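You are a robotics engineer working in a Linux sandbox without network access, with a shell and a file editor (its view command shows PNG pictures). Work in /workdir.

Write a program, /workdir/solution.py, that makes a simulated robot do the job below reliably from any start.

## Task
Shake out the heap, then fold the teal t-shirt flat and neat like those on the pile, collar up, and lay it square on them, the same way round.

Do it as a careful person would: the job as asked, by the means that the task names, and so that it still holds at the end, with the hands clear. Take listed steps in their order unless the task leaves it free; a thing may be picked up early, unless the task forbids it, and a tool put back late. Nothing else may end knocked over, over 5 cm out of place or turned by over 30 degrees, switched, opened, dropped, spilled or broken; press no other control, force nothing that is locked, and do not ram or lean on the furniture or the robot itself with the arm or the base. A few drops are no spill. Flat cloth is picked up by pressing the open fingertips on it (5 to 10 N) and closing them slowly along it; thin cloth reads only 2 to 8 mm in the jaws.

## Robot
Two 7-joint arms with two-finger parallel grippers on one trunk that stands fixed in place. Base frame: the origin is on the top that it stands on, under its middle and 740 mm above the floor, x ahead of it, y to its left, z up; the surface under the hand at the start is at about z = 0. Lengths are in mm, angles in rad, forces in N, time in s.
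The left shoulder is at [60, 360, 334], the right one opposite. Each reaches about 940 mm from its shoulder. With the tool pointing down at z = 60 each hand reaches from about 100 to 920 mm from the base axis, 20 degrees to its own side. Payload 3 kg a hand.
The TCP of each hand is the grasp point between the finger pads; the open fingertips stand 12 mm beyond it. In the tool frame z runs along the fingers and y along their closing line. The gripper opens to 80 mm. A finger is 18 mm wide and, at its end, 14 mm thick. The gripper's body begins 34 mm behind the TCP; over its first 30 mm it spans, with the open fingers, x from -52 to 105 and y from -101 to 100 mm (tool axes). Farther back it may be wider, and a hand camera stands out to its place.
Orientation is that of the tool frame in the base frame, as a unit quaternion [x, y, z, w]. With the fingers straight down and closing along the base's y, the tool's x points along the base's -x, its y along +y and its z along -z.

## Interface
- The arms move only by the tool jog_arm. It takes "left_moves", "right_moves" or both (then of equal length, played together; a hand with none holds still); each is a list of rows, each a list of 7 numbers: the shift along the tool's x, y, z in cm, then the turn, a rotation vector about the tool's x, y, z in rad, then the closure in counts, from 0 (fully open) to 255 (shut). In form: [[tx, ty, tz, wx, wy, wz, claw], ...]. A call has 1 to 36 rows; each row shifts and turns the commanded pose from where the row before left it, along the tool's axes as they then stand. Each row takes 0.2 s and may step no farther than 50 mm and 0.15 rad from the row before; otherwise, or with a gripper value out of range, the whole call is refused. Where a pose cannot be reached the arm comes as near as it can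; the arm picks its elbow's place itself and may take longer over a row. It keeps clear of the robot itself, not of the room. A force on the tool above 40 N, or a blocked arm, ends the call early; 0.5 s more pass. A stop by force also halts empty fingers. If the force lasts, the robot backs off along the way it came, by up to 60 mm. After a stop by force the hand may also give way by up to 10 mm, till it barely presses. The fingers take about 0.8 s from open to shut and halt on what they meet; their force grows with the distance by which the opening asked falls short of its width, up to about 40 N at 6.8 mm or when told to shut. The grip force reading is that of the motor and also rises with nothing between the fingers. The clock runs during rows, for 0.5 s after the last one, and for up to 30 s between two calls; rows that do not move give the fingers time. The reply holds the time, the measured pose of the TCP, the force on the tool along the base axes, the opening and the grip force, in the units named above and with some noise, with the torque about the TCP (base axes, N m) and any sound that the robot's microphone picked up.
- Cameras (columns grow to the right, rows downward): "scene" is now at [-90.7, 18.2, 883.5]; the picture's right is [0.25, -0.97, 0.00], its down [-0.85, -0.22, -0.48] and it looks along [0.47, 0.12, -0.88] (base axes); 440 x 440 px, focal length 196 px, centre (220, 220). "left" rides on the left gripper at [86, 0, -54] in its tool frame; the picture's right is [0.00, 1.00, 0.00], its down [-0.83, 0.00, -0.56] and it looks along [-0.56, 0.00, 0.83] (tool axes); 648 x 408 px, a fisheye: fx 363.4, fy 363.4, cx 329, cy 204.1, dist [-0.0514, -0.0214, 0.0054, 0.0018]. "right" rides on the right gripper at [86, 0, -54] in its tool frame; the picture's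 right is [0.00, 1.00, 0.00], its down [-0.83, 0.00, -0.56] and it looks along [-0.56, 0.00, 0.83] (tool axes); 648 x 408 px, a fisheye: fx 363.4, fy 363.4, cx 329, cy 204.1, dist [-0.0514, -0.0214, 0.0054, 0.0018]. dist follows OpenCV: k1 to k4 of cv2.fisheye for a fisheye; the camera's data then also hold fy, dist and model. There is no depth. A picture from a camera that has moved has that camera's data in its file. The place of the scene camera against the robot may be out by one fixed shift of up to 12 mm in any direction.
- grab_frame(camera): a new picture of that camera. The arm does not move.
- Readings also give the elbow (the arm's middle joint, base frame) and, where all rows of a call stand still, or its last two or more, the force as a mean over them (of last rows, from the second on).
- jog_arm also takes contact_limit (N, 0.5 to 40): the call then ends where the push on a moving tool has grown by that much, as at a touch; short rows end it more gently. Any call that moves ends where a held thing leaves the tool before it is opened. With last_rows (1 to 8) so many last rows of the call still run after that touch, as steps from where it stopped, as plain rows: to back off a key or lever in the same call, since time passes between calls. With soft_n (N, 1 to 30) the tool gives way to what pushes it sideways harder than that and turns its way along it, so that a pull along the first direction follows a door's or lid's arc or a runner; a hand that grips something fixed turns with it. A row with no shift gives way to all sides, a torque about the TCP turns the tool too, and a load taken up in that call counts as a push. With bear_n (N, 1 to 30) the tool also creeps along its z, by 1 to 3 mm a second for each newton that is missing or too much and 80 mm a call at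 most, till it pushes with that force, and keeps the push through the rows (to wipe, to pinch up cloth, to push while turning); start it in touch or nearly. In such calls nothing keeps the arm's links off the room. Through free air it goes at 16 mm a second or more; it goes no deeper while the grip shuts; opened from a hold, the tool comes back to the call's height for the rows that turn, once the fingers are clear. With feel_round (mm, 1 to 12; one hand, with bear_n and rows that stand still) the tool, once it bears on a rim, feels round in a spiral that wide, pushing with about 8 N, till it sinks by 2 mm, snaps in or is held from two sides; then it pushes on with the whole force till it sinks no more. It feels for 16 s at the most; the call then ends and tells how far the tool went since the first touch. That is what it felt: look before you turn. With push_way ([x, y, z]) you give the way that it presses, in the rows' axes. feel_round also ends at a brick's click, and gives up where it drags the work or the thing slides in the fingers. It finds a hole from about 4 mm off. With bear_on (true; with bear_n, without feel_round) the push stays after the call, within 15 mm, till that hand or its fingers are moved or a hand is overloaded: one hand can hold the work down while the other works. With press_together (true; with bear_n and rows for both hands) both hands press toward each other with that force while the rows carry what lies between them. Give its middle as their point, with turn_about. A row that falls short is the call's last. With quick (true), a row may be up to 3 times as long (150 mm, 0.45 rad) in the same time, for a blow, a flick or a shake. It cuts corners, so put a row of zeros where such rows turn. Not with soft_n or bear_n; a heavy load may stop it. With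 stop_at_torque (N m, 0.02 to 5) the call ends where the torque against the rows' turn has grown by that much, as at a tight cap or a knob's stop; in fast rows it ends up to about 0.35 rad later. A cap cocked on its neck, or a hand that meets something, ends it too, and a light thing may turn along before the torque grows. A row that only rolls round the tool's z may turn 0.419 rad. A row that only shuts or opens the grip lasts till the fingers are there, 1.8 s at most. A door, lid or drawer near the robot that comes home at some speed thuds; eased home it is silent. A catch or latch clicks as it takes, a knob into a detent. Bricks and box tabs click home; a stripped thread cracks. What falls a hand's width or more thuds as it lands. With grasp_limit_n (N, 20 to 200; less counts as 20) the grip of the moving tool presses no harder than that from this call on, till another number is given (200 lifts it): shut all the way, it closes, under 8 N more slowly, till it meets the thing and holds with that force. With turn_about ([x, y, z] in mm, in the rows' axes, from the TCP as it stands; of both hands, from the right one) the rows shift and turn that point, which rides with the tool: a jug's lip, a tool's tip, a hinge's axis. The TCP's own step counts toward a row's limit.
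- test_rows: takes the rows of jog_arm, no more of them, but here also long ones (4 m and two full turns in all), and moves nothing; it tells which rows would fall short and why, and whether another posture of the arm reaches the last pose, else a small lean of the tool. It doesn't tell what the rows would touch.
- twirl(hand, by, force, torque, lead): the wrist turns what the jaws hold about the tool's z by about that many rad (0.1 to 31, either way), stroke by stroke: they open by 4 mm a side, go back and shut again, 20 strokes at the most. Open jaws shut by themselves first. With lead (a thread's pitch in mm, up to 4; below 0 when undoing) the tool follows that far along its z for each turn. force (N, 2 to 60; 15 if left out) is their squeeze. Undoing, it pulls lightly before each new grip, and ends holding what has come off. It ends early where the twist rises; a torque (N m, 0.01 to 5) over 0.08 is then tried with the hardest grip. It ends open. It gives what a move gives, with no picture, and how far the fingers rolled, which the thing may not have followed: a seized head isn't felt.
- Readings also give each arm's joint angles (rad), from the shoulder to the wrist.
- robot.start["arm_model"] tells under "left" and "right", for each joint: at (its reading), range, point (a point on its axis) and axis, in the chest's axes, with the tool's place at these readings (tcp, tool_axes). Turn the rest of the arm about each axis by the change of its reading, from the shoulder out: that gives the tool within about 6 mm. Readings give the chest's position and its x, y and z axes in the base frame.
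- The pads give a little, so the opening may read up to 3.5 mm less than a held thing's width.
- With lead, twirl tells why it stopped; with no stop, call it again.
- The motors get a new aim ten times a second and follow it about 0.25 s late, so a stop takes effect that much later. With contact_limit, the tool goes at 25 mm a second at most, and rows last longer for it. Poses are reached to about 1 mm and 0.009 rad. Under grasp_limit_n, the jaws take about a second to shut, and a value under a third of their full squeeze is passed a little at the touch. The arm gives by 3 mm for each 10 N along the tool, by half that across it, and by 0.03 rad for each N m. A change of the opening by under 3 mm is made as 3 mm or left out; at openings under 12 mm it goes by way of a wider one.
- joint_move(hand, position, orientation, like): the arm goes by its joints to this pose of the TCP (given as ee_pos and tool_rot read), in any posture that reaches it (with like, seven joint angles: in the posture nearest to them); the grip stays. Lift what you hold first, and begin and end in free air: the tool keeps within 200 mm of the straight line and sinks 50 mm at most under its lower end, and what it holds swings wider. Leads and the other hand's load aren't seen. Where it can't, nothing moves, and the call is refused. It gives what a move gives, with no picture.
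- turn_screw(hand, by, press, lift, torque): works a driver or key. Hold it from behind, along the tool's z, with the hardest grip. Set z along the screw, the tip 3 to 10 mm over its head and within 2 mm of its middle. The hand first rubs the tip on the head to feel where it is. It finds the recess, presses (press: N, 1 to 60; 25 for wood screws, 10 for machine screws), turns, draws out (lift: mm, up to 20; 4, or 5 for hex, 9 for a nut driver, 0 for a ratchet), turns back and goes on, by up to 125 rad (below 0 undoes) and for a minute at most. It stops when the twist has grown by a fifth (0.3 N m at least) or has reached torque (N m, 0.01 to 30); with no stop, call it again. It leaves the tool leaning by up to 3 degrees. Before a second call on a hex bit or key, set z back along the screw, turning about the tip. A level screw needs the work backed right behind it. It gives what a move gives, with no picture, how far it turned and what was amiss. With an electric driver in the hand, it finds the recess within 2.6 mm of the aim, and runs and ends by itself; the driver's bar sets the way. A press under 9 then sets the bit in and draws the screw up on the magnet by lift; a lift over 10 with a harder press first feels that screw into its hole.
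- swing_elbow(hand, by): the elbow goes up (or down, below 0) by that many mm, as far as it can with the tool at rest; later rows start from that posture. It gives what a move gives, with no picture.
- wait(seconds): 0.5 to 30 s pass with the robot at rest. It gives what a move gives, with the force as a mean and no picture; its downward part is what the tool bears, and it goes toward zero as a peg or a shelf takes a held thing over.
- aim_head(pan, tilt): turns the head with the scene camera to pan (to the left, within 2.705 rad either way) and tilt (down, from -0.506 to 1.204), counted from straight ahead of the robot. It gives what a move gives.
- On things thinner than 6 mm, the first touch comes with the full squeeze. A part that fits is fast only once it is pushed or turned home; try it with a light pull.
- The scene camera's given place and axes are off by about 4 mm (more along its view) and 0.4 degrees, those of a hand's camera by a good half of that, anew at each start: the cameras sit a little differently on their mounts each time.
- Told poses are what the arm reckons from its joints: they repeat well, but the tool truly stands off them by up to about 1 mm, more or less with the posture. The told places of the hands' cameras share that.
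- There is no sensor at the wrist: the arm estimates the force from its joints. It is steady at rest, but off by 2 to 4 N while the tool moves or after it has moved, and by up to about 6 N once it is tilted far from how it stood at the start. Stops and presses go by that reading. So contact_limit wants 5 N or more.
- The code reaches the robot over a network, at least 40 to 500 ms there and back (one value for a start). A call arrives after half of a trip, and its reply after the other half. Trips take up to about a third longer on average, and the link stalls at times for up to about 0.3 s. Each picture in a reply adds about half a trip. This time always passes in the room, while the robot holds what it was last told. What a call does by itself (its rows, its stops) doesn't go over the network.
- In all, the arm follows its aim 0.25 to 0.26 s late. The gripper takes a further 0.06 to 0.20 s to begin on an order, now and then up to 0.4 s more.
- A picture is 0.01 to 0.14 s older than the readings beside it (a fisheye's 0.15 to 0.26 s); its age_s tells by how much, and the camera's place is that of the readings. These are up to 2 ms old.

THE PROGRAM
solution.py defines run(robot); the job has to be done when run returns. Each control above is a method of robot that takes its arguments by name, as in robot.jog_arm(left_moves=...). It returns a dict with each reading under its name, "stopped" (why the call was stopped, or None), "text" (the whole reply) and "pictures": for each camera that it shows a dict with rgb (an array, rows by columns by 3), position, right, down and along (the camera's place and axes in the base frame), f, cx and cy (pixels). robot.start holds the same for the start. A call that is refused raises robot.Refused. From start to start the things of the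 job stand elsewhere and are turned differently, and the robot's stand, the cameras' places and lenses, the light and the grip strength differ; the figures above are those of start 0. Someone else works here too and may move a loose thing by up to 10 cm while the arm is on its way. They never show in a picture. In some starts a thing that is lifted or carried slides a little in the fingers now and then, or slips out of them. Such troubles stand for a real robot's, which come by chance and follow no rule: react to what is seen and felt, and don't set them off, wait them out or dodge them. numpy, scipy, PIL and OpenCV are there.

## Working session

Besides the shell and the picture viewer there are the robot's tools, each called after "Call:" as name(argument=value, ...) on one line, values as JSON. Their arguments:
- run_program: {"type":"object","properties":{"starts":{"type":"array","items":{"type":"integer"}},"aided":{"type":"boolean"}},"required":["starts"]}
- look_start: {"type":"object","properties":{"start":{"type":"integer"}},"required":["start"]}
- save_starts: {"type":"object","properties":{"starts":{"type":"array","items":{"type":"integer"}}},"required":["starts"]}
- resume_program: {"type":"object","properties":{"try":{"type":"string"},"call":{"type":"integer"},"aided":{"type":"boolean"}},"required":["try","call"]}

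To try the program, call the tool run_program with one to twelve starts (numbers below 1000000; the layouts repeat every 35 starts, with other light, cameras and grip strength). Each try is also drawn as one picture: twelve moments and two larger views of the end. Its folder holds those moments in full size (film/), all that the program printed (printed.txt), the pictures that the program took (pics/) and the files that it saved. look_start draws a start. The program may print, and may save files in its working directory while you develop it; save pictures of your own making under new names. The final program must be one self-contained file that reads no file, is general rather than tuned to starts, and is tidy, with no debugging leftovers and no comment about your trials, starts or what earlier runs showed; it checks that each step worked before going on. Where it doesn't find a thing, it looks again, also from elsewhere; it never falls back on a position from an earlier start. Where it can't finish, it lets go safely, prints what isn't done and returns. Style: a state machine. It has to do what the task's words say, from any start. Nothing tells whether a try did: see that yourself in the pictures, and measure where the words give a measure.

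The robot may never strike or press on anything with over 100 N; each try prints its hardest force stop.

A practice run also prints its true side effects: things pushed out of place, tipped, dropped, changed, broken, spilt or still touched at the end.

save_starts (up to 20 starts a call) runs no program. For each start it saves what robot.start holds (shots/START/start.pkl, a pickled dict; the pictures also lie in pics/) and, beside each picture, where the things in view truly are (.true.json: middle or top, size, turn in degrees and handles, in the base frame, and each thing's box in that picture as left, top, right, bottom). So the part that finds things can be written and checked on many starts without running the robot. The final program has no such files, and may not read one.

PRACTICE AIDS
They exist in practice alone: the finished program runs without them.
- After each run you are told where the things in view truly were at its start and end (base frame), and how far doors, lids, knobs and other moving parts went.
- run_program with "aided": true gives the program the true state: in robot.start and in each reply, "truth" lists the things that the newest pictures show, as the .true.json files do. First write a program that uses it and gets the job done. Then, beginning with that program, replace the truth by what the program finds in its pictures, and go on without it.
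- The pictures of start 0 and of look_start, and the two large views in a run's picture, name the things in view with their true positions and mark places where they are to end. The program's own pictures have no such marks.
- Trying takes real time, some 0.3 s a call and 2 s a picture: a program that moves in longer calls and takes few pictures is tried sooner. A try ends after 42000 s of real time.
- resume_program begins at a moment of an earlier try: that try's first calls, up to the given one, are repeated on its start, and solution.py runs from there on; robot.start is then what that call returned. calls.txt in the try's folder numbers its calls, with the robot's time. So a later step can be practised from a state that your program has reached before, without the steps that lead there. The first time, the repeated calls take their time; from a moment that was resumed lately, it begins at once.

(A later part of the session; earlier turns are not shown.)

```bash
cd /workdir; cat src/f_job.py
```

```text
# ---------------------------------------------------------------- the job
# Outlines of one half of the shirt: (along, across, how far that point has to lie inside the table's edge).

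LINE_OUTLINE = [(10, 0, 20), (50, 90, 20), (180, 90, 0), (320, 60, 0)]
SPREAD_OUTLINE = [(0, 0, 35), (0, 160, 35), (150, 160, 0), (300, 215, -20), (330, 100, -20), (330, 0, -20)]
FLAT_OUTLINE = [(0, 0, 10), (0, 160, 15), (125, 160, -10), (ARMPIT, 195, -15), (*CUFF, -10), (380, 160, -30),
                (BODY_LENGTH, 50, -30), (BODY_LENGTH, 0, -30)]


class Job:
    def __init__(self, robot):
        self.robot = robot
        self.arms = Arms(robot, self.above_pile)
        self.pile = None          # frame: its middle, pointing from the collar to the fold
        self.pile_print = None    # the middle of the print, in that frame
        self.home = None          # where the pile belongs, while its board is slid aside
        self.aside = 0            # how far the board is still to be slid to make room
        self.table = self.room = None
        self.places = None        # frames where the shirt can be folded, and their scores
        self.where = None         # about where the shirt is
        self.cloth = None         # the last look at it
        self.spread_at = None     # the frame at which it has just been spread
        self.frame = None         # its frame, once it lies flat
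        self.folded = []          # the sides that are folded in
        self.packet = None        # frame and width of the folded shirt
        self.tip_way = 0.0        # the way in which the tip pointed that one hand holds
        self.counts = collections.Counter()
        self.shunned = []         # pinches after which something went wrong
        self.last_check = self.survey
        self.missing, self.trouble = "the shirt is not folded", "none"

    # ------------------------------------------------------------ looking

    def above_pile(self, points):
        """How far points of a hand are clear of the table and the pile, counted double."""
        if self.pile is None:
            return 2 * points[..., 2]
        return 2 * np.maximum(beside(self.pile, PILE_SIZE, points), points[..., 2] - PILE_TOP + 4)

    def room_at(self, points):
        return self.table.sample(self.room, points)

    def photograph(self, centre, height):
        """A picture from above a place, by a hand that holds nothing."""
        arms, options = self.arms, []
        free = [hand for hand in HANDS if not arms.holds(hand)]
        for hand, yaw, lower, aside in itertools.product(free, (0, 0.4, -0.4), (0, 60, 120), (0, 80, 160)):
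            pose = np.array([centre[0] + 25, centre[1] + aside * SIDE[hand], height - lower, yaw, 0.45, 0])
            pose[:3] -= CAMERA_MOUNT @ tool_axes(pose)
            other = OTHER[hand]
            balls, slack = arm_shape(hand, pose, self.above_pile)
            others, _ = arm_shape(other, PARKED[other] if other in free else arms.pose[other], self.above_pile)
            cost = 10 * abs(yaw) + (lower + aside) / 8 + norm(pose[:3] - arms.pose[hand][:3]) / 200
            options.append((min(slack, clearance(balls, others), ENOUGH) - cost, hand, pose))
        _, hand, pose = max(options, key=lambda option: option[0])
        arms.travel({h: pose if h == hand else PARKED[h] for h in free}, claw=0)
        if len(free) == 2:
            arms.straighten(free)
        return self.robot.grab_frame(camera=hand)["pictures"][hand]

    def overview(self):
        """The whole table in the scene camera, with the arms out of the way."""
        self.arms.travel(PARKED, claw=0)
        self.robot.aim_head(pan=0.0, tilt=0.95)
        return [self.robot.grab_frame(camera="scene")["pictures"]["scene"]]

    def shirt_in(self, cameras, centre, reach, step=2.0):
        """The largest piece of teal that is not the pile, or None."""
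        plan = Plan(cameras, centre, reach, 5.0, step)
        corners = box(self.pile, *np.add(PILE_SIZE, 24))
        hidden = [corners]
        for camera in cameras:
            eye = np.asarray(camera["position"])
            hidden.append(eye[:2] + (corners - eye[:2]) * (eye[2] - 5) / (eye[2] - PILE_TOP))
        pile = plan.inside(cv2.convexHull(np.vstack(hidden).astype(np.float32))[:, 0])
        blobs = plan.blobs(plan.teal & ~pile & (self.room_at(plan.points) > -150), 2500)
        return Cloth(plan, blobs[0]) if blobs else None

    def look(self, height=600, whole=True):
        """Look at the shirt; again from elsewhere if it is not, or not wholly, in the picture."""
        cameras, centre = [], self.where
        for _ in range(3):
            cameras.append(self.photograph(centre, height))
            cloth = self.shirt_in(cameras, self.where, 430)
            if cloth is None:
                if not whole:
                    break
                afar = self.shirt_in(self.overview(), (400, 0), 800, 5.0)
                if afar is None:
                    break
                cameras, centre, self.where = [], afar.middle, afar.middle
                continue
            cut = cloth.mask & cloth.plan.grown(~cloth.plan.seen, 6)
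            if not whole or not cut.any():
                break
            centre = (cloth.middle + cloth.plan.points[cut].mean(0)) / 2
        if cloth is None:
            raise Trouble("the shirt is not to be seen")
        self.cloth, self.where = cloth, (cloth.outline.min(0) + cloth.outline.max(0)) / 2
        return cloth

    def look_at_pile(self, near, top):
        """The outline of the pile nearest to a place and the middle of the print on it, or None."""
        camera = self.photograph(near, 450)
        plan = Plan([camera], near, 300, top - 12, 1.5)
        blobs = [plan.hull(blob) for blob in plan.blobs(plan.teal, 12000)]
        blob = min(blobs, key=lambda blob: norm(plan.points[blob].mean(0) - near), default=None)
        if blob is None or plan.area(plan.print_on(blob)) < 1500:
            return None
        return plan.outline(blob), plan.points[plan.print_on(blob)].mean(0)

    def find_pile(self, near):
        """Measure the pile, if it is about there and nothing lies on it; tell whether it was."""
        for _ in range(2):
            sight = self.look_at_pile(near, PILE_TOP)
            if sight is None:
                return False
            outline, gears = sight
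            near = outline.mean(0)
            frame, *size = fit_box(outline, bearing(gears - near))
            if abs(np.subtract(size, PILE_SIZE)).max() < 15:
                self.pile, self.pile_print = frame, to_frame(frame, gears)
                return True
        return False

    # ------------------------------------------------------------ choosing places and hands

    def fit(self, frames, outline):
        """About 0 for frames at which an outline lies well on the table and clear of the pile, else less."""
        outline = np.r_[outline, np.add(outline[1:], outline[:-1]) / 2]
        along, across, margin = np.r_[outline, outline * (1, -1, 1)].T
        points = to_world(frames[:, None], along, across)
        room = np.minimum(self.room_at(points) - margin, beside(self.pile, PILE_SIZE, points) - 35)
        return (np.minimum(room.min(-1), 0) + 0.8 * np.minimum(room - 30, 0).mean(-1)
                - 0.03 * norm(points.mean(1) - (420, 0)))

    def choose(self, paths, bonus=0, least=-15, **options):
        """The best candidate among strokes, as its number and the poses of the hands that take part."""
        scores, poses = best_hold(paths, self.above_pile, shunned=self.shunned, **options)
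        best = np.argmax(scores + bonus)
        if scores[best] < least:
            raise OutOfReach("the arms cannot reach")
        return best, {hand: way[best] for hand, way in poses.items() if not np.isnan(way[best]).any()}

    def shift_needed(self, packet=None):
        """How far to its right the pile has to be slid for both hands to lay the shirt on it."""
        shifts = np.r_[0, np.arange(40, 360, 20)]
        piles = slid(self.pile, -shifts)
        paths = [path[:, 6:] for path in carry_strokes(piles, piles)]
        scores, _ = best_hold(paths, lambda points: 2 * points[..., 2], hands=HANDS)
        if packet is not None:
            gaps = np.minimum.accumulate([beside(board_under(pile), BOARD_SIZE, packet).min() for pile in piles])
            scores[1:][gaps[1:] < 8] = -np.inf
        return shifts[np.argmax(np.minimum(scores, 18) - 0.04 * shifts - 6 * (shifts > 0))]

    def folding_slack(self, frames):
        """How well the arms reach every fold of a shirt that lies flat at these frames."""
        length, width = PACKET_SIZE
        fold = BODY_LENGTH - length
        pile = slid(self.pile, -self.shift_needed())
        carry = carry_strokes(np.c_[to_world(frames, fold, 0), frames[:, 2]], pile)
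        packet = to_world(frames[:, None], np.linspace(fold, BODY_LENGTH, 5).repeat(2), np.tile((0.5, -0.5), 5) * width)
        grips = [(10, 0)] if TUNE["one_hand"] else [(10, 62), (10, -62)]
        scores = [np.minimum(2 * beside(board_under(pile), BOARD_SIZE, packet).min(-1) - 40, ENOUGH),
                  best_hold([path[:, 1:8] for path in carry], self.above_pile, hands=HANDS)[0],
                  best_hold(half_strokes(frames, grips, fold), self.above_pile)[0]]
        for sign in (1, -1):
            scores.append(best_hold(side_strokes(frames, sign, (14, 146), (330, 205)), self.above_pile, side_turns(sign))[0])
        return np.min(scores, 0) + 0.05 * (np.sum(scores, 0) - len(scores) * ENOUGH)

    def hem_slack(self, frames):
        """How well the arms can lay a shirt out by its hem at these frames."""
        stops = ((BODY_LENGTH + 20, 480), (230, 230), (14, 22))
        paths = [stroke(*[(to_world(frames, along, across), height, frames[:, 2]) for along, height in stops])
                 for across in (146, -146)]
        return best_hold(paths, self.above_pile)[0]

    def find_places(self):
        """Where the shirt can be laid flat so that every fold is in reach."""
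        frames, scores = search(lambda frames: self.fit(frames, FLAT_OUTLINE),
                                lambda frames: np.minimum(self.hem_slack(frames), self.folding_slack(frames)),
                                self.pile[2] + np.radians(np.arange(-90, 91, 10)))
        self.places = frames[:300], scores[:300]
        return scores[0]

    def room_wanted(self):
        """How far to its left the board should be slid first, where the table is too tight for folding."""
        pile, shift = self.pile, 0
        score = self.find_places()
        while shift < 200 and self.room_at(box(slid(pile, shift + 10), *PILE_SIZE)).min() > -15:
            shift += 10
        if score > -8 or shift < 40:
            return 0
        places, self.pile = self.places, slid(pile, shift)
        gain = self.find_places() - score
        self.places, self.pile = places, pile
        return shift if gain > 8 else 0

    def hem_corner(self, sign, inset):
        """Where to pinch the hem's corner on one side, in the shirt's frame."""
        local = to_frame(self.frame, self.cloth.outline)
        local = local[local[:, 0] < 120]
        return local[np.argmax(sign * local[:, 1] - local[:, 0])] + (inset, -14 * sign)

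    def edges(self, sign, along):
        return self.cloth.side(self.frame, sign, along)

    # ------------------------------------------------------------ moves that several states share

    def lay(self, stops, hanging, step=46.0):
        """Lift the cloth by the first way points until it hangs still, lay it out and let go."""
        self.arms.move(part(stops, 0, hanging), step=step, rest=3)
        self.arms.check_hold(stops)
        self.arms.move(part(stops, hanging, -2), step=step)
        self.arms.check_hold(stops)
        self.arms.let_go(part(stops, -2))

    def flip(self, stops, opening):
        self.arms.pinch(stops, opening)
        self.arms.move(part(stops, 2, -2), step=32.0)
        self.arms.check_hold(stops)
        self.arms.let_go(part(stops, -2))

    def slide_board(self, distance):
        """Push the pile's board to its left (below 0: right) with a free hand."""
        arms, options = self.arms, []
        free = [hand for hand in HANDS if not arms.holds(hand)]
        for hand, facing, turns in itertools.product(free, (1, -1), (-1, 0, 1)):
            poses = push_poses(self.pile, distance, facing) + (0, 0, 0, 2 * np.pi * turns, 0, 0)
            slack = arm_shape(hand, poses, lambda points: ENOUGH + points[..., 2])[1].min()
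            options.append((min(slack, 15) + 2 * facing, hand, poses))
        score, hand, poses = max(options, key=lambda option: option[0])
        if score < -40:
            raise OutOfReach("the pile's board is out of reach")
        arms.travel({h: poses[0] if h == hand else PARKED[h] for h in free}, claw=0)
        arms.move({hand: poses[1:2]}, step=30.0)
        arms.move({hand: poses[2:3]}, step=6.0)
        if self.home is None:
            self.home = self.pile
        arms.move({hand: poses[3:4]}, step=12.0, rest=1)
        self.pile = slid(self.pile, distance)
        arms.move({hand: poses[4:]}, step=25.0)

    def hold_high(self, hand, place):
        """Let the shirt hang free from one hand, as near above a place as the arm likes."""
        held = self.arms.pose[hand]
        places = place + np.array(list(itertools.product((0, 60, -60), repeat=2)))
        closing = held[3] + np.pi / 2 + bearing(places - SHOULDER[hand][:2]) - bearing(held[:2] - SHOULDER[hand][:2])
        path = stroke((held[:2], held[2] + 200, held[3] + np.pi / 2), (held[:2], 520, held[3] + np.pi / 2), (places, 560, closing))
        self.arms.move(self.choose([path], -0.1 * norm(places - place), -60, hands=[hand], held=self.arms.pose)[1])
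        self.arms.check_hold([hand])

    # ------------------------------------------------------------ states: shaking out

    def survey(self):
        """Find the pile, the heap and the free part of the table."""
        self.table = plan = Plan(self.overview(), (400, 0), 800, 0.0, 5.0)
        blobs = [blob for blob in plan.blobs(plan.teal, 8000) if 100 < plan.points[blob].mean(0)[0] < 800][:2]
        blobs.sort(key=lambda blob: -plan.area(plan.print_on(plan.hull(blob))))
        for pile, heap in itertools.permutations(blobs, 2):
            if self.find_pile(plan.points[pile].mean(0)):
                self.where = plan.points[heap].mean(0)
                self.room = find_room(plan, heap, beside(board_under(self.pile), BOARD_SIZE, plan.points) < 5)
                self.aside = self.room_wanted()
                return self.pick_up
        raise Trouble("the heap and the pile are not both to be seen")

    def pick_up(self):
        """Pinch the tip that sticks out farthest."""
        self.last_check = self.pick_up
        cloth = self.look()
        reach = norm(cloth.outline - cloth.middle) + np.minimum(self.room_at(cloth.outline), 0)
        hand = "right" if self.pile[1] > 0 else "left"
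< truncated lines 276-325 >
...ve({hand: [way[0], raised(way[1], -70)]})
        with contextlib.suppress(FellShort):
            arms.play({hand: raised(way[1], np.array([0, -70, 0, -70, 0, -70, -70, -70]))}, quick=True)
        arms.check_hold([hand])
        arms.move({hand: way[2:]})
        self.where = to_world(frames[0], 100, 0)
        return self.take_far_tip

    def take_far_tip(self):
        """Pinch the tip farthest from the holding hand, on its slimmer side: a sleeve rather than the hem."""
        arms = self.arms
        holder = next(hand for hand in HANDS if arms.holds(hand))
        hand, held = OTHER[holder], arms.pose[holder]
        cloth = self.look(430, whole=False)
        line = np.r_[held[:2], bearing(cloth.middle - held[:2])]
        along, across = to_frame(line, cloth.outline).T
        line[:2], _ = cloth.tip(along - 0.3 * abs(across))
        sign = min((1, -1), key=lambda sign: cloth.side(line, sign, (-60, -75, -90)).sum())
        grip = to_world(line, -20, sign * np.clip(cloth.side(line, sign, [-20]) - 12, 0, 25))
        path = stroke((grip, CLEAR, line[2]), (grip, PRESS + 2, line[2]))
        kept = stroke(*[(held[None, :2], held[2], held[3] + np.pi / 2)] * 2)
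        _, stops = self.choose([kept, path], turns=[[0], (0, 0.6, -0.6)], hands=[holder, hand])
        arms.pinch({hand: stops[hand]}, 40)
        return self.spread

    def spread(self):
        """Stretch the shirt between both hands and lay it down."""
        arms = self.arms
        grips = [arms.pose[hand][:2] for hand in HANDS]
        closing = [arms.pose[hand][3] + np.pi / 2 for hand in HANDS]
        wanted = self.places[0][0, 2] + np.pi
        span = min(1.2 * norm(arms.pose["left"][:3] - arms.pose["right"][:3]), CUFF_SPAN) / 2

        def strokes(frames):
            return [path[:, 2:] for path in lay_strokes(frames, grips, closing, 380, (-27, 320, span), (310, 35, span - 5))]

        def arms_for(frames):
            corners = [stroke((to_world(frames, 14, across), PRESS, frames[:, 2])) for across in (-146, 146)]
            return np.minimum(best_hold(strokes(frames), self.above_pile, hands=HANDS, held=arms.pose)[0],
                              best_hold(corners, self.above_pile, hem_turns(), HANDS)[0]) - 15 * abs(wrap(frames[:, 2] - wanted))

        frames, _ = search(lambda frames: self.fit(frames, SPREAD_OUTLINE), arms_for, wanted + np.radians(np.arange(-60, 61, 10)))
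        self.last_check, self.where, self.counts["turnovers"] = self.assess, to_world(frames[0], 170, 0), 0
        self.lay(self.choose(strokes(frames[:1]), hands=HANDS, held=arms.pose)[1], 4)
        self.spread_at = frames[0]
        return self.assess

    def assess(self):
        """See how far the shirt lies open, and go on from there."""
        self.last_check, self.folded, self.counts["tucks"] = self.assess, [], 0
        cloth = self.look()
        frame, misfit = cloth.find_hem()
        if misfit > 8:
            return self.regrip if self.spread_at is not None and self.counts["regrips"] < 2 else self.pick_up
        self.frame = cloth.squared(frame, {1: OPEN_SIDE, -1: OPEN_SIDE})
        collar = cloth.collar(self.frame)[:, 0]
        shoulders = cloth.end(self.frame, 1, (-130, -90, 90, 130)) - collar.max() + (47, 27, 27, 47)
        short = max(BODY_LENGTH - 25 - collar.min(), np.ptp(collar), -shoulders.min())
        if cloth.print_shows or misfit > 7 or short > 16 + 2 * self.counts["turnovers"]:
            return self.turn_over
        if self.folding_slack(self.frame[None]) < min(-15, self.places[1][0] - 10):
            return self.turn_over
        self.spread_at = None
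        return self.fold_side

    def regrip(self):
        """The two grips were not both sleeves: pair the tip that hung lowest with the one that belongs to it."""
        cloth = self.cloth
        along, across = to_frame(self.spread_at, cloth.outline).T
        self.spread_at = None
        self.counts["regrips"] += 1
        lowest = cloth.tip(-along)
        ends = [cloth.tip(sign * across + 0.7 * along) for sign in (1, -1)]
        if along.min() > 135:
            return self.pick_up
        if not cloth.is_cuff(lowest[0]):
            other = min(ends, key=lambda end: abs(norm(end[0] - lowest[0]) - 0.86 * BODY_WIDTH))
            middle, line = (lowest[0] + other[0]) / 2, bearing(lowest[0] - other[0])
            self.frame = np.r_[middle, line + np.pi / 2 * np.sign(wrap(bearing(cloth.middle - middle) - line))]
            return self.turn_over
        other = max(ends, key=lambda end: norm(end[0] - lowest[0]))
        paths = [stroke(*(((tip - 18 * way)[None], height, bearing(way)) for height in (CLEAR, PRESS))) for tip, way in (lowest, other)]
        try:
            _, stops = self.choose(paths, least=0, turns=[(0, 0.6, -0.6)] * 2)
        except OutOfReach:
            return self.pick_up
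        self.arms.pinch(stops, 40)
        return self.spread

    def turn_over(self):
        """Hang the shirt from its hem and lay it out on its other face: chest down at a place for folding."""
        self.spread_at = None
        grips = [to_world(self.frame, *self.hem_corner(sign, TUNE["hem_inset"])) for sign in (1, -1)]
        chest_up = self.cloth.print_shows or not self.counts["turnovers"]
        frames, scores = self.places
        reachable = best_hold(turn_over_strokes(frames, grips, self.frame[2]), self.above_pile, hem_turns())[0] > -15
        if not chest_up or not reachable.any():
            wanted = frames[0, 2] + (0 if chest_up else np.pi)

            def arms_for(frames):
                slack = best_hold(turn_over_strokes(frames, grips, self.frame[2]), self.above_pile, hem_turns())[0]
                return np.minimum(slack, 25) - 25 * abs(wrap(frames[:, 2] - wanted))

            frames, scores = search(lambda frames: self.fit(frames, FLAT_OUTLINE), arms_for,
                                    self.frame[2] + np.radians(np.arange(80, 281, 10)))
            frames, scores = frames[:1], scores[:1]
        try:
            best, stops = self.choose(turn_over_strokes(frames, grips, self.frame[2]), scores, turns=hem_turns())
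        except OutOfReach:
            return self.pick_up
        self.arms.pinch(stops, TUNE["hem_gap"])
        self.counts["turnovers"] += 1
        self.where = to_world(frames[best], BODY_LENGTH / 2, 0)
        self.lay(part(stops, 2), 4)
        return self.assess

    # ------------------------------------------------------------ states: folding

    def fold_side(self):
        """Fold one side of the body in, with its sleeve."""
        frame = self.frame
        sign = -self.folded[0] if self.folded else 1 if to_frame(frame, self.pile[:2])[1] > 0 else -1
        local = to_frame(frame, self.cloth.outline) * (1, sign)
        sleeve = local[local[:, 1] > local[:, 1].max() - 22].mean(0) - (0, TUNE["sleeve_inset"])
        strokes = side_strokes(frame[None], sign, self.hem_corner(sign, 14) * (1, sign), sleeve, 10)
        self.flip(self.choose(strokes, turns=side_turns(sign))[1], 36)
        self.folded.append(sign)
        return self.check_sides

    def check_sides(self):
        """See that the folded sides are straight and that no sleeve sticks out."""
        self.last_check = self.check_sides
        cloth = self.look()
        sides = {sign: FOLDED_SIDE if sign in self.folded else OPEN_SIDE for sign in (1, -1)}
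        self.frame = cloth.squared(self.frame, {sign: OPEN_SIDE for sign in sides if sign not in self.folded} or sides)
        along = np.arange(30, 220, 10)
        for sign, line in sides.items():
            if np.percentile(abs(self.edges(sign, along) - np.polyval(line, along)), 80) > 16:
                return self.assess
        if cloth.collar(self.frame)[:, 0].min() < BODY_LENGTH - 55:
            return self.assess
        if self.stray() is not None:
            return self.tuck if self.counts["tucks"] < 4 else self.assess
        return self.fold_half if len(self.folded) == 2 else self.fold_side

    def stray(self):
        """The point of a sleeve that sticks out past a folded side, or None."""
        along = np.arange(200, 370, 4)
        for sign in self.folded:
            edges = self.edges(sign, along)
            if edges.max() > np.median(self.edges(sign, np.arange(120, 230, 10))) + 17:
                return along[edges > edges.max() - 3].mean(), sign * edges.max()
        return None

    def tuck(self):
        """Turn a stray sleeve in."""
        self.counts["tucks"] += 1
        along, across = self.stray()
        path = flip_stroke(self.frame[None], (along, across - 7 * np.sign(across)), (along, 25 * np.sign(across)), 0, 48, 8)
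        path[:, 1, 2] += 4
        self.flip(self.choose([path], turns=[(0, 0.4, -0.4)])[1], 30)
        return self.check_sides

    def fold_half(self):
        """Fold the hem up to the shoulders."""
        cloth, frame = self.cloth, self.frame
        crease = cloth.collar(frame)[:, 0].max() - PACKET_SIZE[0]
        corners = [sign * (np.median(self.edges(sign, (25, 35, 45))) - 20) for sign in (1, -1)]
        if TUNE["one_hand"]:
            corners = [np.mean(corners)]
        paths = half_strokes(frame[None], [(cloth.end(frame, -1, [across])[0] + 10, across) for across in corners], crease, 14)
        for path in paths:
            path[:, 1, 2] += 3
        self.flip(self.choose(paths, turns=[(0, 0.4, -0.4)] * 2)[1], 42)
        self.where, self.counts["pushes"] = to_world(frame, crease + PACKET_SIZE[0] / 2, 0), 0
        return self.check_packet

    def check_packet(self):
        """Measure the pile anew, and see that the folded shirt is of its size."""
        self.last_check = self.check_packet
        if not self.find_pile(self.pile[:2]):
            raise Trouble("the pile is not to be seen")
        cloth = self.look(450)
        frame, *size = fit_box(cloth.outline, self.frame[2])
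        if abs(np.subtract(size, PILE_SIZE)).max() > 25:
            return self.pick_up
        self.frame = frame
        fold = np.median(cloth.end(frame, -1, np.arange(-70, 71, 10)))
        left, right = (np.median(self.edges(sign, fold + np.arange(20, 50, 5))) for sign in (1, -1))
        self.packet = np.r_[to_world(frame, fold, (left - right) / 2), frame[2]], left + right
        self.missing = "the folded shirt is not on the pile"
        return self.bring_pile if self.counts["pushes"] < 2 and self.shift_needed(cloth.outline) else self.carry

    # ------------------------------------------------------------ states: onto the pile

    def bring_pile(self):
        """Slide the pile's board nearer, so that both hands reach over it."""
        self.counts["pushes"] += 1
        self.slide_board(-self.shift_needed(self.cloth.outline))
        return self.check_packet

    def carry(self):
        """Lift the folded shirt by the corners of its fold and lay it on the pile, chest up."""
        frame, width = self.packet
        _, stops = self.choose(carry_strokes(frame[None], self.pile[None], width), least=-30, hands=HANDS)
        self.arms.pinch(stops, 60)
        self.last_check = self.check_pile
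        self.lay(part(stops, 2), 5, 30.0)
        self.counts["carries"] += 1
        return self.check_pile

    def fault_on_pile(self):
        """What is wrong with the shirt on the pile, or None."""
        sight = self.look_at_pile(self.pile[:2], PILE_TOP + 23)
        if sight is None:
            return "the shirt does not lie chest up on the pile"
        outline, gears = (to_frame(self.pile, points) for points in sight)
        if (abs(outline).max(0) > np.divide(PILE_SIZE, 2) + 19).any():
            return "the shirt sticks out over the pile's edge"
        if abs(gears - self.pile_print).max() > 25:
            return "the shirt does not lie square on the pile"
        return None

    def check_pile(self):
        """See that the shirt has left the table and lies square on the pile, with nothing sticking out."""
        self.last_check = self.check_pile
        self.missing = self.fault_on_pile()
        if self.missing and self.counts["carries"] < 3:
            return self.take_off
        return self.return_pile

    def take_off(self):
        """Take the shirt off the pile and drop it on the table, to begin anew."""
        grip = to_world(self.pile, 40, 0)[None]
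        path = stroke((grip, PILE_TOP + CLEAR, self.pile[2]), (grip, PILE_TOP + 42, self.pile[2]))
        _, stops = self.choose([path], turns=[(0, np.pi / 2)])
        self.arms.pinch(stops, 50)
        (hand,) = stops
        self.hold_high(hand, to_world(self.places[0][0], 200, 0))
        self.where, self.missing = self.arms.pose[hand][:2], "the shirt is not folded"
        self.last_check = self.pick_up
        self.arms.release([hand])
        return self.pick_up

    def return_pile(self):
        """Slide the board back to where it was, and take the hands away."""
        self.last_check = self.return_pile
        if self.home is not None:
            self.slide_board(to_frame(self.pile, self.home[:2])[1])
            self.home = None
        self.arms.travel(PARKED, claw=0)
        return None

    # ------------------------------------------------------------ states: when something goes wrong

    def recover(self):
        """Keep one hand's hold if the cloth hangs from it; else open the hands, lift them clear and look again."""
        arms = self.arms
        self.counts["troubles"] += 1
        self.shunned.append(arms.last_pinch)
        arms.last_pinch = {}
        holder = next((hand for hand in HANDS if arms.holds(hand) and arms.pose[hand][2] > 200), None)
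        if holder and self.counts["troubles"] % 3:
            arms.release([OTHER[holder]])
            self.tip_way = arms.pose[holder][3] + np.pi / 2
            return self.shake
        arms.release(HANDS)
        for hand in HANDS:
            arms.go_upright(hand, PARKED[hand])
        if self.last_check in (self.assess, self.check_sides, self.check_packet) and not self.counts["troubles"] % 3:
            return self.pick_up
        return self.last_check

    def give_up(self):
        self.last_check = self.give_up
        self.arms.release(HANDS)
        return self.return_pile

    def work(self, state, most_steps, most_troubles):
        """Run the states from this one on; tell whether they came to their end."""
        self.counts["troubles"] = 0
        for _ in range(most_steps):
            try:
                state = state()
            except (Trouble, self.robot.Refused) as trouble:
                state, self.trouble = self.recover, str(trouble)
            if state is None or self.counts["troubles"] > most_troubles:
                break
        return state is None


def run(robot):
    job = Job(robot)
    if not job.work(job.survey, MOST_STEPS, MOST_TROUBLES):
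        job.work(job.give_up, 8, 2)
    if job.missing:
        print(f"Not done: {job.missing}. Last trouble: {job.trouble}.")
    if job.home is not None:
        print("Not done: the pile's board is not back in its place.")
```

```bash
cd /workdir; sed -n 268,330p src/f_job.py; cat src/e_strokes.py
```

```text
        raise Trouble("the heap and the pile are not both to be seen")

    def pick_up(self):
        """Pinch the tip that sticks out farthest."""
        self.last_check = self.pick_up
        cloth = self.look()
        reach = norm(cloth.outline - cloth.middle) + np.minimum(self.room_at(cloth.outline), 0)
        hand = "right" if self.pile[1] > 0 else "left"
        for _ in range(4):
            tip, way = cloth.tip(reach)
            grip = (tip - 22 * way)[None]
            path = stroke((grip, 170, bearing(way)), (grip, PRESS, bearing(way)), (grip, 330, bearing(way)))
            for hands in ([hand], [OTHER[hand]]):
                with contextlib.suppress(OutOfReach):
                    self.arms.pinch(self.choose([path], least=0, turns=[(0, 0.5, -0.5)], hands=hands)[1], 40)
                    self.tip_way = bearing(way)
                    return self.make_room if self.aside else self.shake
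            reach[norm(cloth.outline - tip) < 60] = -np.inf
        raise OutOfReach("no tip of the shirt is in reach")

    def make_room(self):
        """Hold the shirt up with one hand and slide the pile's board out of the way with the other."""
        arms = self.arms
        hand = next(hand for hand in HANDS if arms.holds(hand))
        yaw, distance, self.aside = arms.pose[hand][3], self.aside, 0
        self.hold_high(hand, to_world(self.pile, 0, -460))
        self.tip_way += arms.pose[hand][3] - yaw
        self.slide_board(distance)
        self.find_pile(self.pile[:2])
        self.find_places()
        return self.shake

    def shake(self):
        """Shake the shirt out from one hand and draw it along the table, so that its far tip shows."""
        arms = self.arms
        self.counts["regrips"] = 0
        hand = next(hand for hand in HANDS if arms.holds(hand))
        held = arms.pose[hand]
        closing = self.tip_way + wrap(held[3] + np.pi / 2 - self.tip_way, np.pi)

        def draw(frames):
            along = closing + wrap(frames[:, 2] + np.pi - closing)
            return stroke((held[:2], max(held[2], 250), closing), (frames[:, :2], 610, along), (frames[:, :2], 480, along),
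                          (to_world(frames, 200, 0), 305, along), (to_world(frames, 400, 0), 130, along))

        def arms_for(frames):
            line = draw(frames)
            tip = stroke(*[(to_world(frames, 60, across), PRESS, frames[:, 2]) for across in (0, -80, 0, 80, 0)])
            drawn = best_hold([line], self.above_pile, hands=[hand], held=arms.pose)[0]
            met = best_hold([line[:, [-1] * 5], tip], self.above_pile, [[0], (0, 0.6, -0.6)], [hand, OTHER[hand]])[0]
            return np.minimum(drawn, met) - 8 * abs(wrap(frames[:, 2] - SIDE[hand] * np.pi / 2))

        self.last_check = self.pick_up
        frames, _ = search(lambda frames: self.fit(frames, LINE_OUTLINE), arms_for,
                           SIDE[hand] * np.pi / 2 + np.radians(np.arange(-60, 61, 15)))
        way = self.choose([draw(frames[:1])], hands=[hand], held=arms.pose)[1][hand]
        arms.travel({OTHER[hand]: PARKED[OTHER[hand]]}, claw=0)
        arms.move({hand: [way[0], raised(way[1], -70)]})
        with contextlib.suppress(FellShort):
            arms.play({hand: raised(way[1], np.array([0, -70, 0, -70, 0, -70, -70, -70]))}, quick=True)
        arms.check_hold([hand])
        arms.move({hand: way[2:]})
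        self.where = to_world(frames[0], 100, 0)


# ---------------------------------------------------------------- strokes with the cloth
# Each takes an array of frames and gives, for each hand that it needs, the way points for every frame.

PRESS = 16       # height of the TCP when the fingertips just meet flat cloth
CLEAR = 110      # height at which a hand is clear of it
GATHERED = 16    # cloth that a pinch takes up and gives back when it opens
CUFF_SPAN = 420
PACKET_SIZE = (226, 178)
OPEN_SIDE = (0.0, BODY_WIDTH / 2)
FOLDED_SIDE = (0.035, 80)  # slope and half width at the hem: narrower there, as the lower half lies hidden
TUNE = dict(hem_inset=4, hem_gap=30, sleeve_inset=10, one_hand=False, carry_drag=30)


def flip_stroke(frames, start, end, closing, land, parts):
    """Pinch at start, carry the cloth over in an arch to end and leave it there."""
    start, end, closing = to_world(frames, *start), to_world(frames, *end), frames[:, 2] + closing
    half = (end - start) / 2
    arch = [(start + half * (1 - np.cos(t)), PRESS + (land - PRESS) * t / np.pi + 0.65 * norm(half) * np.sin(t), closing)
            for t in np.linspace(0, np.pi, parts + 1)]
    beyond = end + 18 * unit(half)
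    return stroke((start, CLEAR, closing), *arch, (beyond, land + 25, closing), (beyond, CLEAR, closing))


def side_strokes(frames, sign, corner, sleeve, parts=3):
    """Fold one side in; corner and sleeve are (along, out to that side)."""
    strokes = []
    for (along, out), land in ((corner, 26), (sleeve, 32)):
        crease = np.polyval(FOLDED_SIDE, along) + 4
        strokes.append(flip_stroke(frames, (along, sign * out), (along, sign * (2 * crease - out + GATHERED)), np.pi / 2, land, parts))
    return strokes


def side_turns(sign):
    return [(0, sign * np.pi / 4, np.pi / 2), (0, -sign * np.pi / 4, np.pi / 2)]


def half_strokes(frames, grips, crease, parts=4):
    """Fold the hem up about a crease; grips are (along, across)."""
    return [flip_stroke(frames, (along, across), (2 * crease - along - GATHERED, across), 0, 42, parts)
            for along, across in grips]


def lay_strokes(frames, grips, closing, lift, start, end):
    """Take two grips from where they are, let the cloth hang between them and lay it out.

    start and end are (along, height, half span) in the frames; the first grip ends on their right.
    """
    middle, line = np.mean(grips, 0), bearing(grips[0] - grips[1])
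    turn = wrap(frames[:, 2] - np.pi / 2 - line)
    over = to_world(frames, start[0], 0)
    stops = [(middle + share * (over - middle), height, line + share * turn,
              (1 - share) * norm(grips[0] - grips[1]) / 2 + share * start[2], share * turn)
             for share, height in ((0.15, 0.4 * lift), (0.45, 0.85 * lift), (0.75, lift), (1, lift))]
    for share in (0, 0.33, 0.67, 1):
        along, height, span = np.add(start, share * np.subtract(end, start))
        stops.append((to_world(frames, along, 0), height, line + turn, span, turn))
    strokes = []
    for grip, angle, side in zip(grips, closing, (1, -1)):
        way = [(place + side * np.asarray(span)[..., None] * heading(across), height, angle + turned)
               for place, height, across, span, turned in stops]
        away = way[-1][0] + 20 * np.sign(end[0] - start[0]) * heading(frames[:, 2])
        strokes.append(stroke((grip, CLEAR, angle), (grip, PRESS, angle), *way, (away, 50, angle + turn), (away, CLEAR, angle + turn)))
    return strokes


def turn_over_strokes(frames, grips, closing):
    """Hang the shirt from the left and right corner of its hem and lay it on its other face."""
    span = min(norm(grips[0] - grips[1]) + 15, BODY_WIDTH - 26) / 2
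    return lay_strokes(frames, grips, [closing] * 2, 480, (BODY_LENGTH + 20, 440, span), (14, 22, span))


def hem_turns():
    return [(0, -np.pi / 4, np.pi / 2), (0, np.pi / 4, np.pi / 2)]


def carry_strokes(packets, piles, width=PACKET_SIZE[1]):
    """Hang the folded shirt from the corners of its fold and lay it on the pile, collar first.

    A packet's frame starts in the middle of its fold and points to its collar.
    """
    packets, piles = np.broadcast_arrays(packets, piles)
    length = PILE_SIZE[0]
    near, far = -length / 2 - TUNE["carry_drag"], length / 2 - 10
    lifted = np.c_[to_world(packets, 170, 0), packets[:, 2]]
    over = np.c_[to_world(piles, near, 0), packets[:, 2] + wrap(piles[:, 2] - packets[:, 2])]
    piles = np.c_[piles[:, :2], over[:, 2]]
    laying = ((near, length), ((near + far) / 2, 0.55 * length), (far - 20, 42), (far, 26), (far + 20, 51), (far + 20, 116))
    stops = [(packets, 10, CLEAR), (packets, 10, PRESS + 7), (packets, 60, 150),
             *((lifted + share * (over - lifted), 0, PILE_TOP + length + 50) for share in (0, 0.33, 0.67, 1)),
             *((piles, along, PILE_TOP + height) for along, height in laying)]
    return [stroke(*((to_world(frames, along, sign * (width / 2 - 20)), height, frames[:, 2]) for frames, along, height in stops))
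            for sign in (1, -1)]


def push_poses(pile, distance, facing):
    """Slide the pile's board to its left (below 0: right) with both fingertips against its edge.

    The hand leans away from the pile; facing is 1 with its camera on the far side, else -1.
    """
    way = np.sign(distance)
    edge = BOARD_MIDDLE[1] - way * (BOARD_SIZE[1] / 2 + 10)
    stops = [(edge - 25 * way, 170), (edge - 25 * way, 30), (edge - 25 * way, 16.5), (edge + distance, 16.5),
             (edge + distance - 25 * way, 26), (edge + distance - 40 * way, 170)]
    yaw, lean = pile[2] + facing * way * np.pi / 2, -0.4 if facing > 0 else 0.55
    return np.array([[*to_world(pile, BOARD_MIDDLE[0], across), height, yaw, lean, 0] for across, height in stops])
```

```bash
cd /workdir; cat src/d_arms.py src/b_vision.py
```

```text
# ---------------------------------------------------------------- moving the arms

PARKED = {hand: np.array([340, 540 * SIDE[hand], 380, 0.3 * SIDE[hand], 0, 0]) for hand in HANDS}
SHUT = 255


def claw_for(opening):
    return round(SHUT * (1 - opening / 80))


def route(hand, start, goal, bulge):
    """Poses from start to goal in a sweep round the shoulder, bulging (outward, upward) half way."""
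    ends = np.array([start, goal], float)
    offsets = ends[:, :2] - SHOULDER[hand][:2]
    ends[:, :2] = np.c_[norm(offsets), bearing(offsets)]
    share = np.linspace(0, 1, 13)[:, None]
    poses = ends[0] + share * (ends[1] - ends[0]) + 4 * share * (1 - share) * [bulge[0], 0, bulge[1], 0, 0, 0]
    poses[:, :2] = SHOULDER[hand][:2] + poses[:, :1] * heading(poses[:, 1])
    return poses


def padded(poses, before, after):
    return np.pad(poses, ((before, after), (0, 0)), "edge")


def raised(pose, by):
    return pose + np.multiply.outer(by, (0, 0, 1, 0, 0, 0))


def part(stops, start, end=None):
    return {hand: way[start:end] for hand, way in stops.items()}


class Arms:
    def __init__(self, robot, obstacle):
        self.robot, self.obstacle = robot, obstacle
        self.reading = robot.start
        self.pose = {hand: self.measured(hand) for hand in HANDS}
        self.claw = {hand: 0 for hand in HANDS}
        self.last_pinch = {}

    def measured(self, hand):
        place = np.array(self.reading[hand + "_ee_pos"], float)
        x, y, _ = Rotation.from_quat(self.reading[hand + "_tool_rot"]).as_matrix().T
        about = bearing(place - SHOULDER[hand]) + SIDE[hand] * self.reading[hand + "_joint angles"][6]
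        lean = np.arcsin(x[2])
        return np.r_[place, about + wrap(bearing(-x) - about), lean, np.arcsin(np.clip(-y[2] / np.cos(lean), -1, 1))]

    def holds(self, hand):
        return self.claw[hand] == SHUT and self.reading[hand + "_width"] > 0.7

    def check_hold(self, hands):
        for hand in hands:
            if not self.holds(hand):
                raise Trouble(f"the {hand} hand has no cloth")

    def play(self, paths, claws=None, **options):
        """Go through these poses, one a row, and check that the last is reached."""
        count = len(next(iter(paths.values())))
        moves = {}
        for hand, path in paths.items():
            poses = np.vstack([self.pose[hand], path])
            axes = tool_axes(poses)
            shifts = np.einsum("nij,nj->ni", axes[:-1], np.diff(poses[:, :3], axis=0)) / 10
            turns = Rotation.from_matrix(axes[:-1] @ axes[1:].swapaxes(1, 2)).as_rotvec()
            closures = np.broadcast_to(self.claw[hand] if claws is None else claws, count)
            moves[hand] = [[*map(float, row), int(closure)] for row, closure in zip(np.c_[shifts, turns], closures)]
        for first in range(0, count, 36):
            last = min(first + 36, count) - 1
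            self.reading = self.robot.jog_arm(**{hand + "_moves": moves[hand][first:last + 1] for hand in paths}, **options)
            astray = False
            for hand, path in paths.items():
                now = self.measured(hand)
                self.claw[hand] = moves[hand][last][6]
                self.pose[hand] = np.r_[now[:3], path[last][3:]]
                astray |= "bear_n" not in options and norm(now[:3] - path[last][:3]) > 15
                astray |= norm(wrap(now[3:] - path[last][3:])) > 0.07
            if self.reading["stopped"] or astray:
                self.pose.update({hand: self.measured(hand) for hand in paths})
                raise Trouble(self.reading["stopped"]) if self.reading["stopped"] else FellShort("a hand fell short of its way")

    def stand(self, hands, claws, **options):
        self.play({hand: np.tile(self.pose[hand], (len(claws), 1)) for hand in hands}, claws, **options)

    def move(self, stops, claw=None, step=46.0, rest=0):
        """Go through way points at a steady pace, both hands in time with each other."""
        ways = np.array([np.vstack([self.pose[hand], way]) for hand, way in stops.items()])
        legs = np.diff(ways, axis=1)
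        rows = np.maximum(norm(legs[..., :3]) / step, abs(legs[..., 3:]).sum(-1) / 0.14).max(0)
        clock = np.r_[0, np.cumsum(rows + 1e-6)]
        ticks = np.linspace(0, clock[-1], int(np.ceil(clock[-1])) + 1)[1:]
        self.play({hand: padded(np.stack([np.interp(ticks, clock, column) for column in way.T], -1), 0, rest)
                   for hand, way in zip(stops, ways)}, claw)

    def travel(self, goals, claw=None):
        """Bring empty hands to these poses by a way that keeps the arms clear of each other."""
        routes = {}
        for hand in HANDS:
            start = self.pose[hand]
            if hand not in goals:
                routes[hand] = [start[None]]
                continue
            routes[hand] = [route(hand, start, goals[hand], bulge) for bulge in ((0, 0), (0, 70), (70, 40), (0, 220))]
            routes[hand].append(np.r_[route(hand, start, PARKED[hand], (0, 70)), route(hand, PARKED[hand], goals[hand], (0, 70))])
        best, best_score = None, -np.inf
        for left, right in itertools.product(routes["left"], routes["right"]):
            for waits in ((0, 0), (len(right), 0), (0, len(left))):
                total = max(len(left) + waits[0], len(right) + waits[1])
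                ways = {hand: padded(way, wait, total - wait - len(way)) for hand, way, wait in zip(HANDS, (left, right), waits)}
                (left_balls, left_slack), (right_balls, right_slack) = (arm_shape(h, ways[h], self.obstacle) for h in HANDS)
                slack = np.minimum(np.minimum(left_slack, right_slack), clearance(left_balls, right_balls))
                slack -= np.minimum(np.linspace(slack[0], slack[-1], total), ENOUGH) - ENOUGH
                length = np.max([norm(np.diff(way[:, :3], axis=0)) for way in ways.values()], 0).sum()
                score = min(slack.min(), ENOUGH - 1) - length / 60
                if score > best_score:
                    best, best_score = ways, score
        self.move({hand: best[hand] for hand in goals}, claw)

    def go_upright(self, hand, pose):
        """Go to a pose by the joints, ending with the elbow above the line from shoulder to wrist."""
        inward = -SIDE[hand] * bearing(pose[:2] - SHOULDER[hand][:2])
        like = [inward, 0.0, 0.0, 2.0, 0.0, 1.5, -twist_of(hand, pose)]
        try:
            self.reading = self.robot.joint_move(hand=hand, position=pose[:3].tolist(), like=[float(q) for q in like],
                                                 orientation=Rotation.from_matrix(tool_axes(pose).T).as_quat().tolist())
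        except self.robot.Refused:
            return
        self.pose[hand] = self.measured(hand)

    def straighten(self, hands):
        """The elbows wander sideways from move to move; set them upright again."""
        for hand in hands:
            if abs(self.reading[hand + "_joint angles"][2]) > 0.6:
                self.go_upright(hand, self.pose[hand])

    def pinch(self, stops, opening):
        """Come down on the cloth from the first way point toward the second, press and close along it."""
        claw = claw_for(opening)
        self.last_pinch = {hand: way[1] for hand, way in stops.items()}
        self.travel({hand: stops[hand][0] if hand in stops else PARKED[hand] for hand in HANDS if not self.holds(hand)})
        near = {hand: pose - np.r_[(5 + 6 * abs(pose[4])) * tool_axes(pose)[2], 0, 0, 0] for hand, pose in self.last_pinch.items()}
        self.move({hand: pose[None] for hand, pose in near.items()}, claw, step=30.0)
        for _ in range(3):
            self.stand(stops, [claw] * 6, bear_n=7)
            if all(self.reading[hand + "_force"][2] > 4.5 for hand in stops):
                break
        try:
            self.stand(stops, [*np.linspace(claw, SHUT, 4), SHUT], bear_n=7)
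        except Trouble as stop:
            if "left the tool" not in str(stop):
                raise
            self.stand(stops, [SHUT] * 2, bear_n=7)
        self.check_hold(stops)

    def let_go(self, stops, opening=28):
        """Open the fingers a little and leave by these way points, as far as the arms can."""
        self.stand(stops, [claw_for(opening)])
        with contextlib.suppress(FellShort):
            self.move(stops, step=35.0)

    def release(self, hands):
        """From wherever they are: set down what these hands hold, open them and lift them clear."""
        laden = [hand for hand in hands if self.holds(hand) and self.pose[hand][2] > 200]
        if laden:
            with contextlib.suppress(Trouble):
                self.move({hand: raised(self.pose[hand], 150 - self.pose[hand][2])[None] for hand in laden})
        self.let_go({hand: raised(self.pose[hand], max(200 - self.pose[hand][2], 0))[None] for hand in hands}, 40)


# ---------------------------------------------------------------- pictures

def project(camera, points):
    """Pixels of points in space; far outside the picture for those that it cannot show."""
    offset = points - np.asarray(camera["position"])
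    x, y, z = (offset @ np.asarray(camera[axis]) for axis in ("right", "down", "along"))
    radius = np.hypot(x, y) + 1e-9
    angle = np.arctan2(radius, z)
    if camera.get("model") == "fisheye":
        scale = angle * (1 + sum(k * angle ** (2 * i + 2) for i, k in enumerate(camera["dist"]))) / radius
    else:
        scale = 1 / np.maximum(z, 1e-6)
    pixels = np.stack([camera["cx"] + camera["f"] * scale * x,
                       camera["cy"] + camera.get("fy", camera["f"]) * scale * y], -1)
    return np.where((angle < 1.1)[..., None], pixels, -1e4)


def in_view(camera, pixels):
    """Which pixels lie in the picture and, for a hand's camera, clear of its open fingers."""
    rows, columns = np.shape(camera["rgb"])[:2]
    inside = ((pixels >= 1) & (pixels <= (columns - 2, rows - 2))).all(-1)
    if camera.get("model") != "fisheye":
        return inside
    x, y = np.moveaxis((pixels - (camera["cx"], camera["cy"])) / camera["f"], -1, 0)
    return inside & ~((y > 0.21) & (abs(x) > 0.3))


class Plan:
    """Pictures redrawn as seen from straight above; columns run along x, rows along y."""

    def __init__(self, cameras, centre, reach, height=0.0, step=2.0):
        self.step = step
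        self.origin = np.asarray(centre, float) - reach
        ticks = np.arange(0, 2 * reach, step)
        self.points = self.origin + np.stack(np.meshgrid(ticks, ticks), -1)
        self.rgb = np.zeros(self.points.shape[:2] + (3,), np.float32)
        self.seen = np.zeros(self.points.shape[:2], bool)
        for camera in cameras:
            pixels = project(camera, np.insert(self.points, 2, height, -1)).astype(np.float32)
            fresh = in_view(camera, pixels) & ~self.seen
            self.rgb[fresh] = cv2.remap(np.asarray(camera["rgb"], np.float32), pixels, None, cv2.INTER_LINEAR)[fresh]
            self.seen |= fresh
        self.rgb = cv2.GaussianBlur(self.rgb, (0, 0), 0.8)
        red, green, blue = self.rgb.transpose(2, 0, 1)
        self.teal = self.opened((green - red > 0.15 * (green + red) + 2) & (blue > 0.6 * green), 5)

    def disc(self, size):
        size = 2 * int(size / self.step / 2) + 1
        return cv2.getStructuringElement(cv2.MORPH_ELLIPSE, (size, size))

    def opened(self, mask, size):
        return cv2.morphologyEx(mask.astype(np.uint8), cv2.MORPH_OPEN, self.disc(size)) > 0

    def grown(self, mask, by):
        return cv2.dilate(mask.astype(np.uint8), self.disc(2 * by)) > 0

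    def area(self, mask):
        return mask.sum() * self.step ** 2

    def blobs(self, mask, least):
        """The connected parts of a mask with at least this area, largest first."""
        _, labels, stats, _ = cv2.connectedComponentsWithStats(mask.astype(np.uint8))
        sizes = stats[1:, cv2.CC_STAT_AREA] * self.step ** 2
        return [labels == i + 1 for i in np.argsort(-sizes) if sizes[i] >= least]

    def outline(self, mask):
        contours, _ = cv2.findContours(mask.astype(np.uint8), cv2.RETR_EXTERNAL, cv2.CHAIN_APPROX_NONE)
        return self.origin + self.step * max(contours, key=len)[:, 0]

    def inside(self, polygon):
        corners = np.round((polygon - self.origin) / self.step).astype(np.int32)
        return cv2.fillPoly(np.zeros(self.seen.shape, np.uint8), [corners], 1) > 0

    def hull(self, mask):
        return self.inside(cv2.convexHull(self.points[mask].astype(np.float32))[:, 0])

    def print_on(self, mask):
        """The gears that are printed on the chest: whatever is not teal well inside a piece of cloth."""
        return self.opened(mask & ~self.teal & ~self.grown(~mask, 8), 9)

    def sample(self, image, points):
        index = np.clip(np.round((points - self.origin) / self.step).astype(int), 0, len(image) - 1)
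        return image[index[..., 1], index[..., 0]]


def find_room(plan, cloth, board):
    """For each point of the plan, how far it lies inside the free table top; below 0 outside it."""
    ring = plan.grown(cloth, 70) & ~plan.grown(cloth, 25) & ~board & plan.seen
    colour = np.log(cv2.GaussianBlur(plan.rgb, (0, 0), 1.0) + 8)
    colour -= np.median(colour[ring], 0)
    light = colour.mean(-1)
    alike = plan.seen & (light > -0.55) & (norm(colour - light[..., None]) < 0.14)
    parts = plan.blobs(plan.opened(alike | plan.grown(cloth, 25) | board, 45), 150000)
    if not parts:
        raise Trouble("the table is not to be seen")
    bare = max(parts, key=lambda part: (part & ring).sum())
    for hole in plan.blobs(~bare, 0):
        if plan.area(hole) < 20000:
            bare |= hole
    inner, outer = (cv2.distanceTransform(m.astype(np.uint8), cv2.DIST_L2, 5) for m in (bare, ~bare))
    return plan.step * (inner - outer)


def box(frame, length, width):
    return to_world(frame, np.array([1, 1, -1, -1]) * length / 2, np.array([1, -1, -1, 1]) * width / 2)


def fit_box(points, angle):
    """Frame, length and width of the rectangle that an outline follows, turned about like angle."""
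    def misfit(frame):
        local = to_frame(frame, points)
        low, high = np.percentile(local, [4, 96], axis=0)
        return np.minimum(np.minimum(abs(local - low), abs(local - high)).min(-1), 8).mean()

    frame = min((np.array([0, 0, angle + turn]) for turn in np.radians(np.arange(-30, 30, 0.5))), key=misfit)
    local = to_frame(frame, points)
    low, high = np.percentile(local, [2, 98], axis=0)
    frame[:2] = to_world(frame, *(low + high) / 2)
    return frame, *(high - low)


class Cloth:
    """The shirt as one look shows it."""

    def __init__(self, plan, teal):
        self.plan = plan
        self.outline = plan.outline(teal)
        self.mask = plan.inside(self.outline)
        self.middle = plan.points[self.mask].mean(0)
        self.area = plan.area(self.mask)
        self.print = plan.print_on(self.mask)
        self.print_shows = plan.area(self.print) > 1500

    def tip(self, reach):
        """The point of the outline where reach is greatest, and the way in which it points."""
        tip = self.outline[np.argmax(reach)]
        near = self.plan.points[self.mask & (norm(self.plan.points - tip) < 70)]
        return tip, unit(tip - near.mean(0))

    def find_hem(self):
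        """The frame of the edge that looks most like the hem with its two sides, and its misfit."""
        corners = cv2.convexHull(self.outline.astype(np.float32))[:, 0]
        pairs = np.array([(p, q) for p, q in itertools.permutations(corners, 2) if abs(norm(p - q) - BODY_WIDTH) < 45])
        if not len(pairs):
            return None, np.inf
        frames = np.c_[pairs.mean(1), bearing(pairs[:, 0] - pairs[:, 1]) - np.pi / 2]
        sides, half = np.arange(15, 190, 25), BODY_WIDTH / 2 - 2
        stations = to_world(frames[:, None], np.r_[np.zeros(13), sides, sides],
                            np.r_[np.linspace(-half, half, 13), 0 * sides + half, 0 * sides - half])
        edge = np.where(self.mask, *(cv2.distanceTransform(m.astype(np.uint8), cv2.DIST_L2, 5) for m in (self.mask, ~self.mask)))
        misfit = np.minimum(self.plan.sample(edge, stations) * self.plan.step, 40).mean(-1)
        along, across = (grid.ravel() for grid in np.meshgrid((40, 100, 160), (-120, -60, 0, 60, 120)))
        misfit += 5 * (~self.plan.sample(self.mask, to_world(frames[:, None], along, across))).sum(-1)
        return frames[np.argmin(misfit)], misfit.min()

    def side(self, frame, sign, along):
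        """How far the cloth reaches out to one side of the frame at these places along it."""
        local = to_frame(frame, self.outline)
        return np.where(abs(local[:, 0] - np.asarray(along)[:, None]) < 3, sign * local[:, 1], -500).max(-1)

    def end(self, frame, sign, across):
        """Where the cloth ends (sign 1) or begins (-1) along the frame at these places across it."""
        local = to_frame(frame, self.outline)
        return sign * np.where(abs(local[:, 1] - np.asarray(across)[:, None]) < 3, sign * local[:, 0], -900).max(-1)

    def squared(self, frame, sides):
        """The frame set true to the hem and to the sides that are named, as sign: (slope, half width at the hem)."""
        along = np.arange(30, 210, 10)
        for _ in range(3):
            lines = [sign * (straight(along, self.side(frame, sign, along)) - line) for sign, line in sides.items()]
            slope, shift = np.clip(np.mean(lines, 0), (-0.15, -40), (0.15, 40))
            hem = np.clip(np.median(self.end(frame, -1, np.arange(-60, 61, 10))), -60, 60)
            frame = np.r_[to_world(frame, hem, shift), frame[2] + np.arctan(slope)]
        return frame

    def is_cuff(self, tip):
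        """Whether a second corner lies a sleeve's width from this one."""
        disc = self.plan.disc(60)
        filled = cv2.filter2D(self.mask.astype(np.float32), -1, disc / disc.sum())
        beside_tip = self.outline[abs(norm(self.outline - tip) - 92) < 20]
        return (self.plan.sample(filled, beside_tip) < 0.35).any()

    def collar(self, frame):
        """The two points where the collar stands out farthest, in the frame's terms."""
        local = to_frame(frame, self.outline)
        halves = (local[(sign * local[:, 1] > 15) & (sign * local[:, 1] < 85)] for sign in (1, -1))
        return np.array([half[np.argmax(half[:, 0])] if len(half) else (0, 0) for half in halves])


def straight(x, y):
    """Slope and offset of a line through points, heedless of a few stray ones."""
    first, second = np.triu_indices(len(x), 3)
    slope = np.median((y[second] - y[first]) / (x[second] - x[first]))
    return np.array([slope, np.median(y - slope * x)])
```

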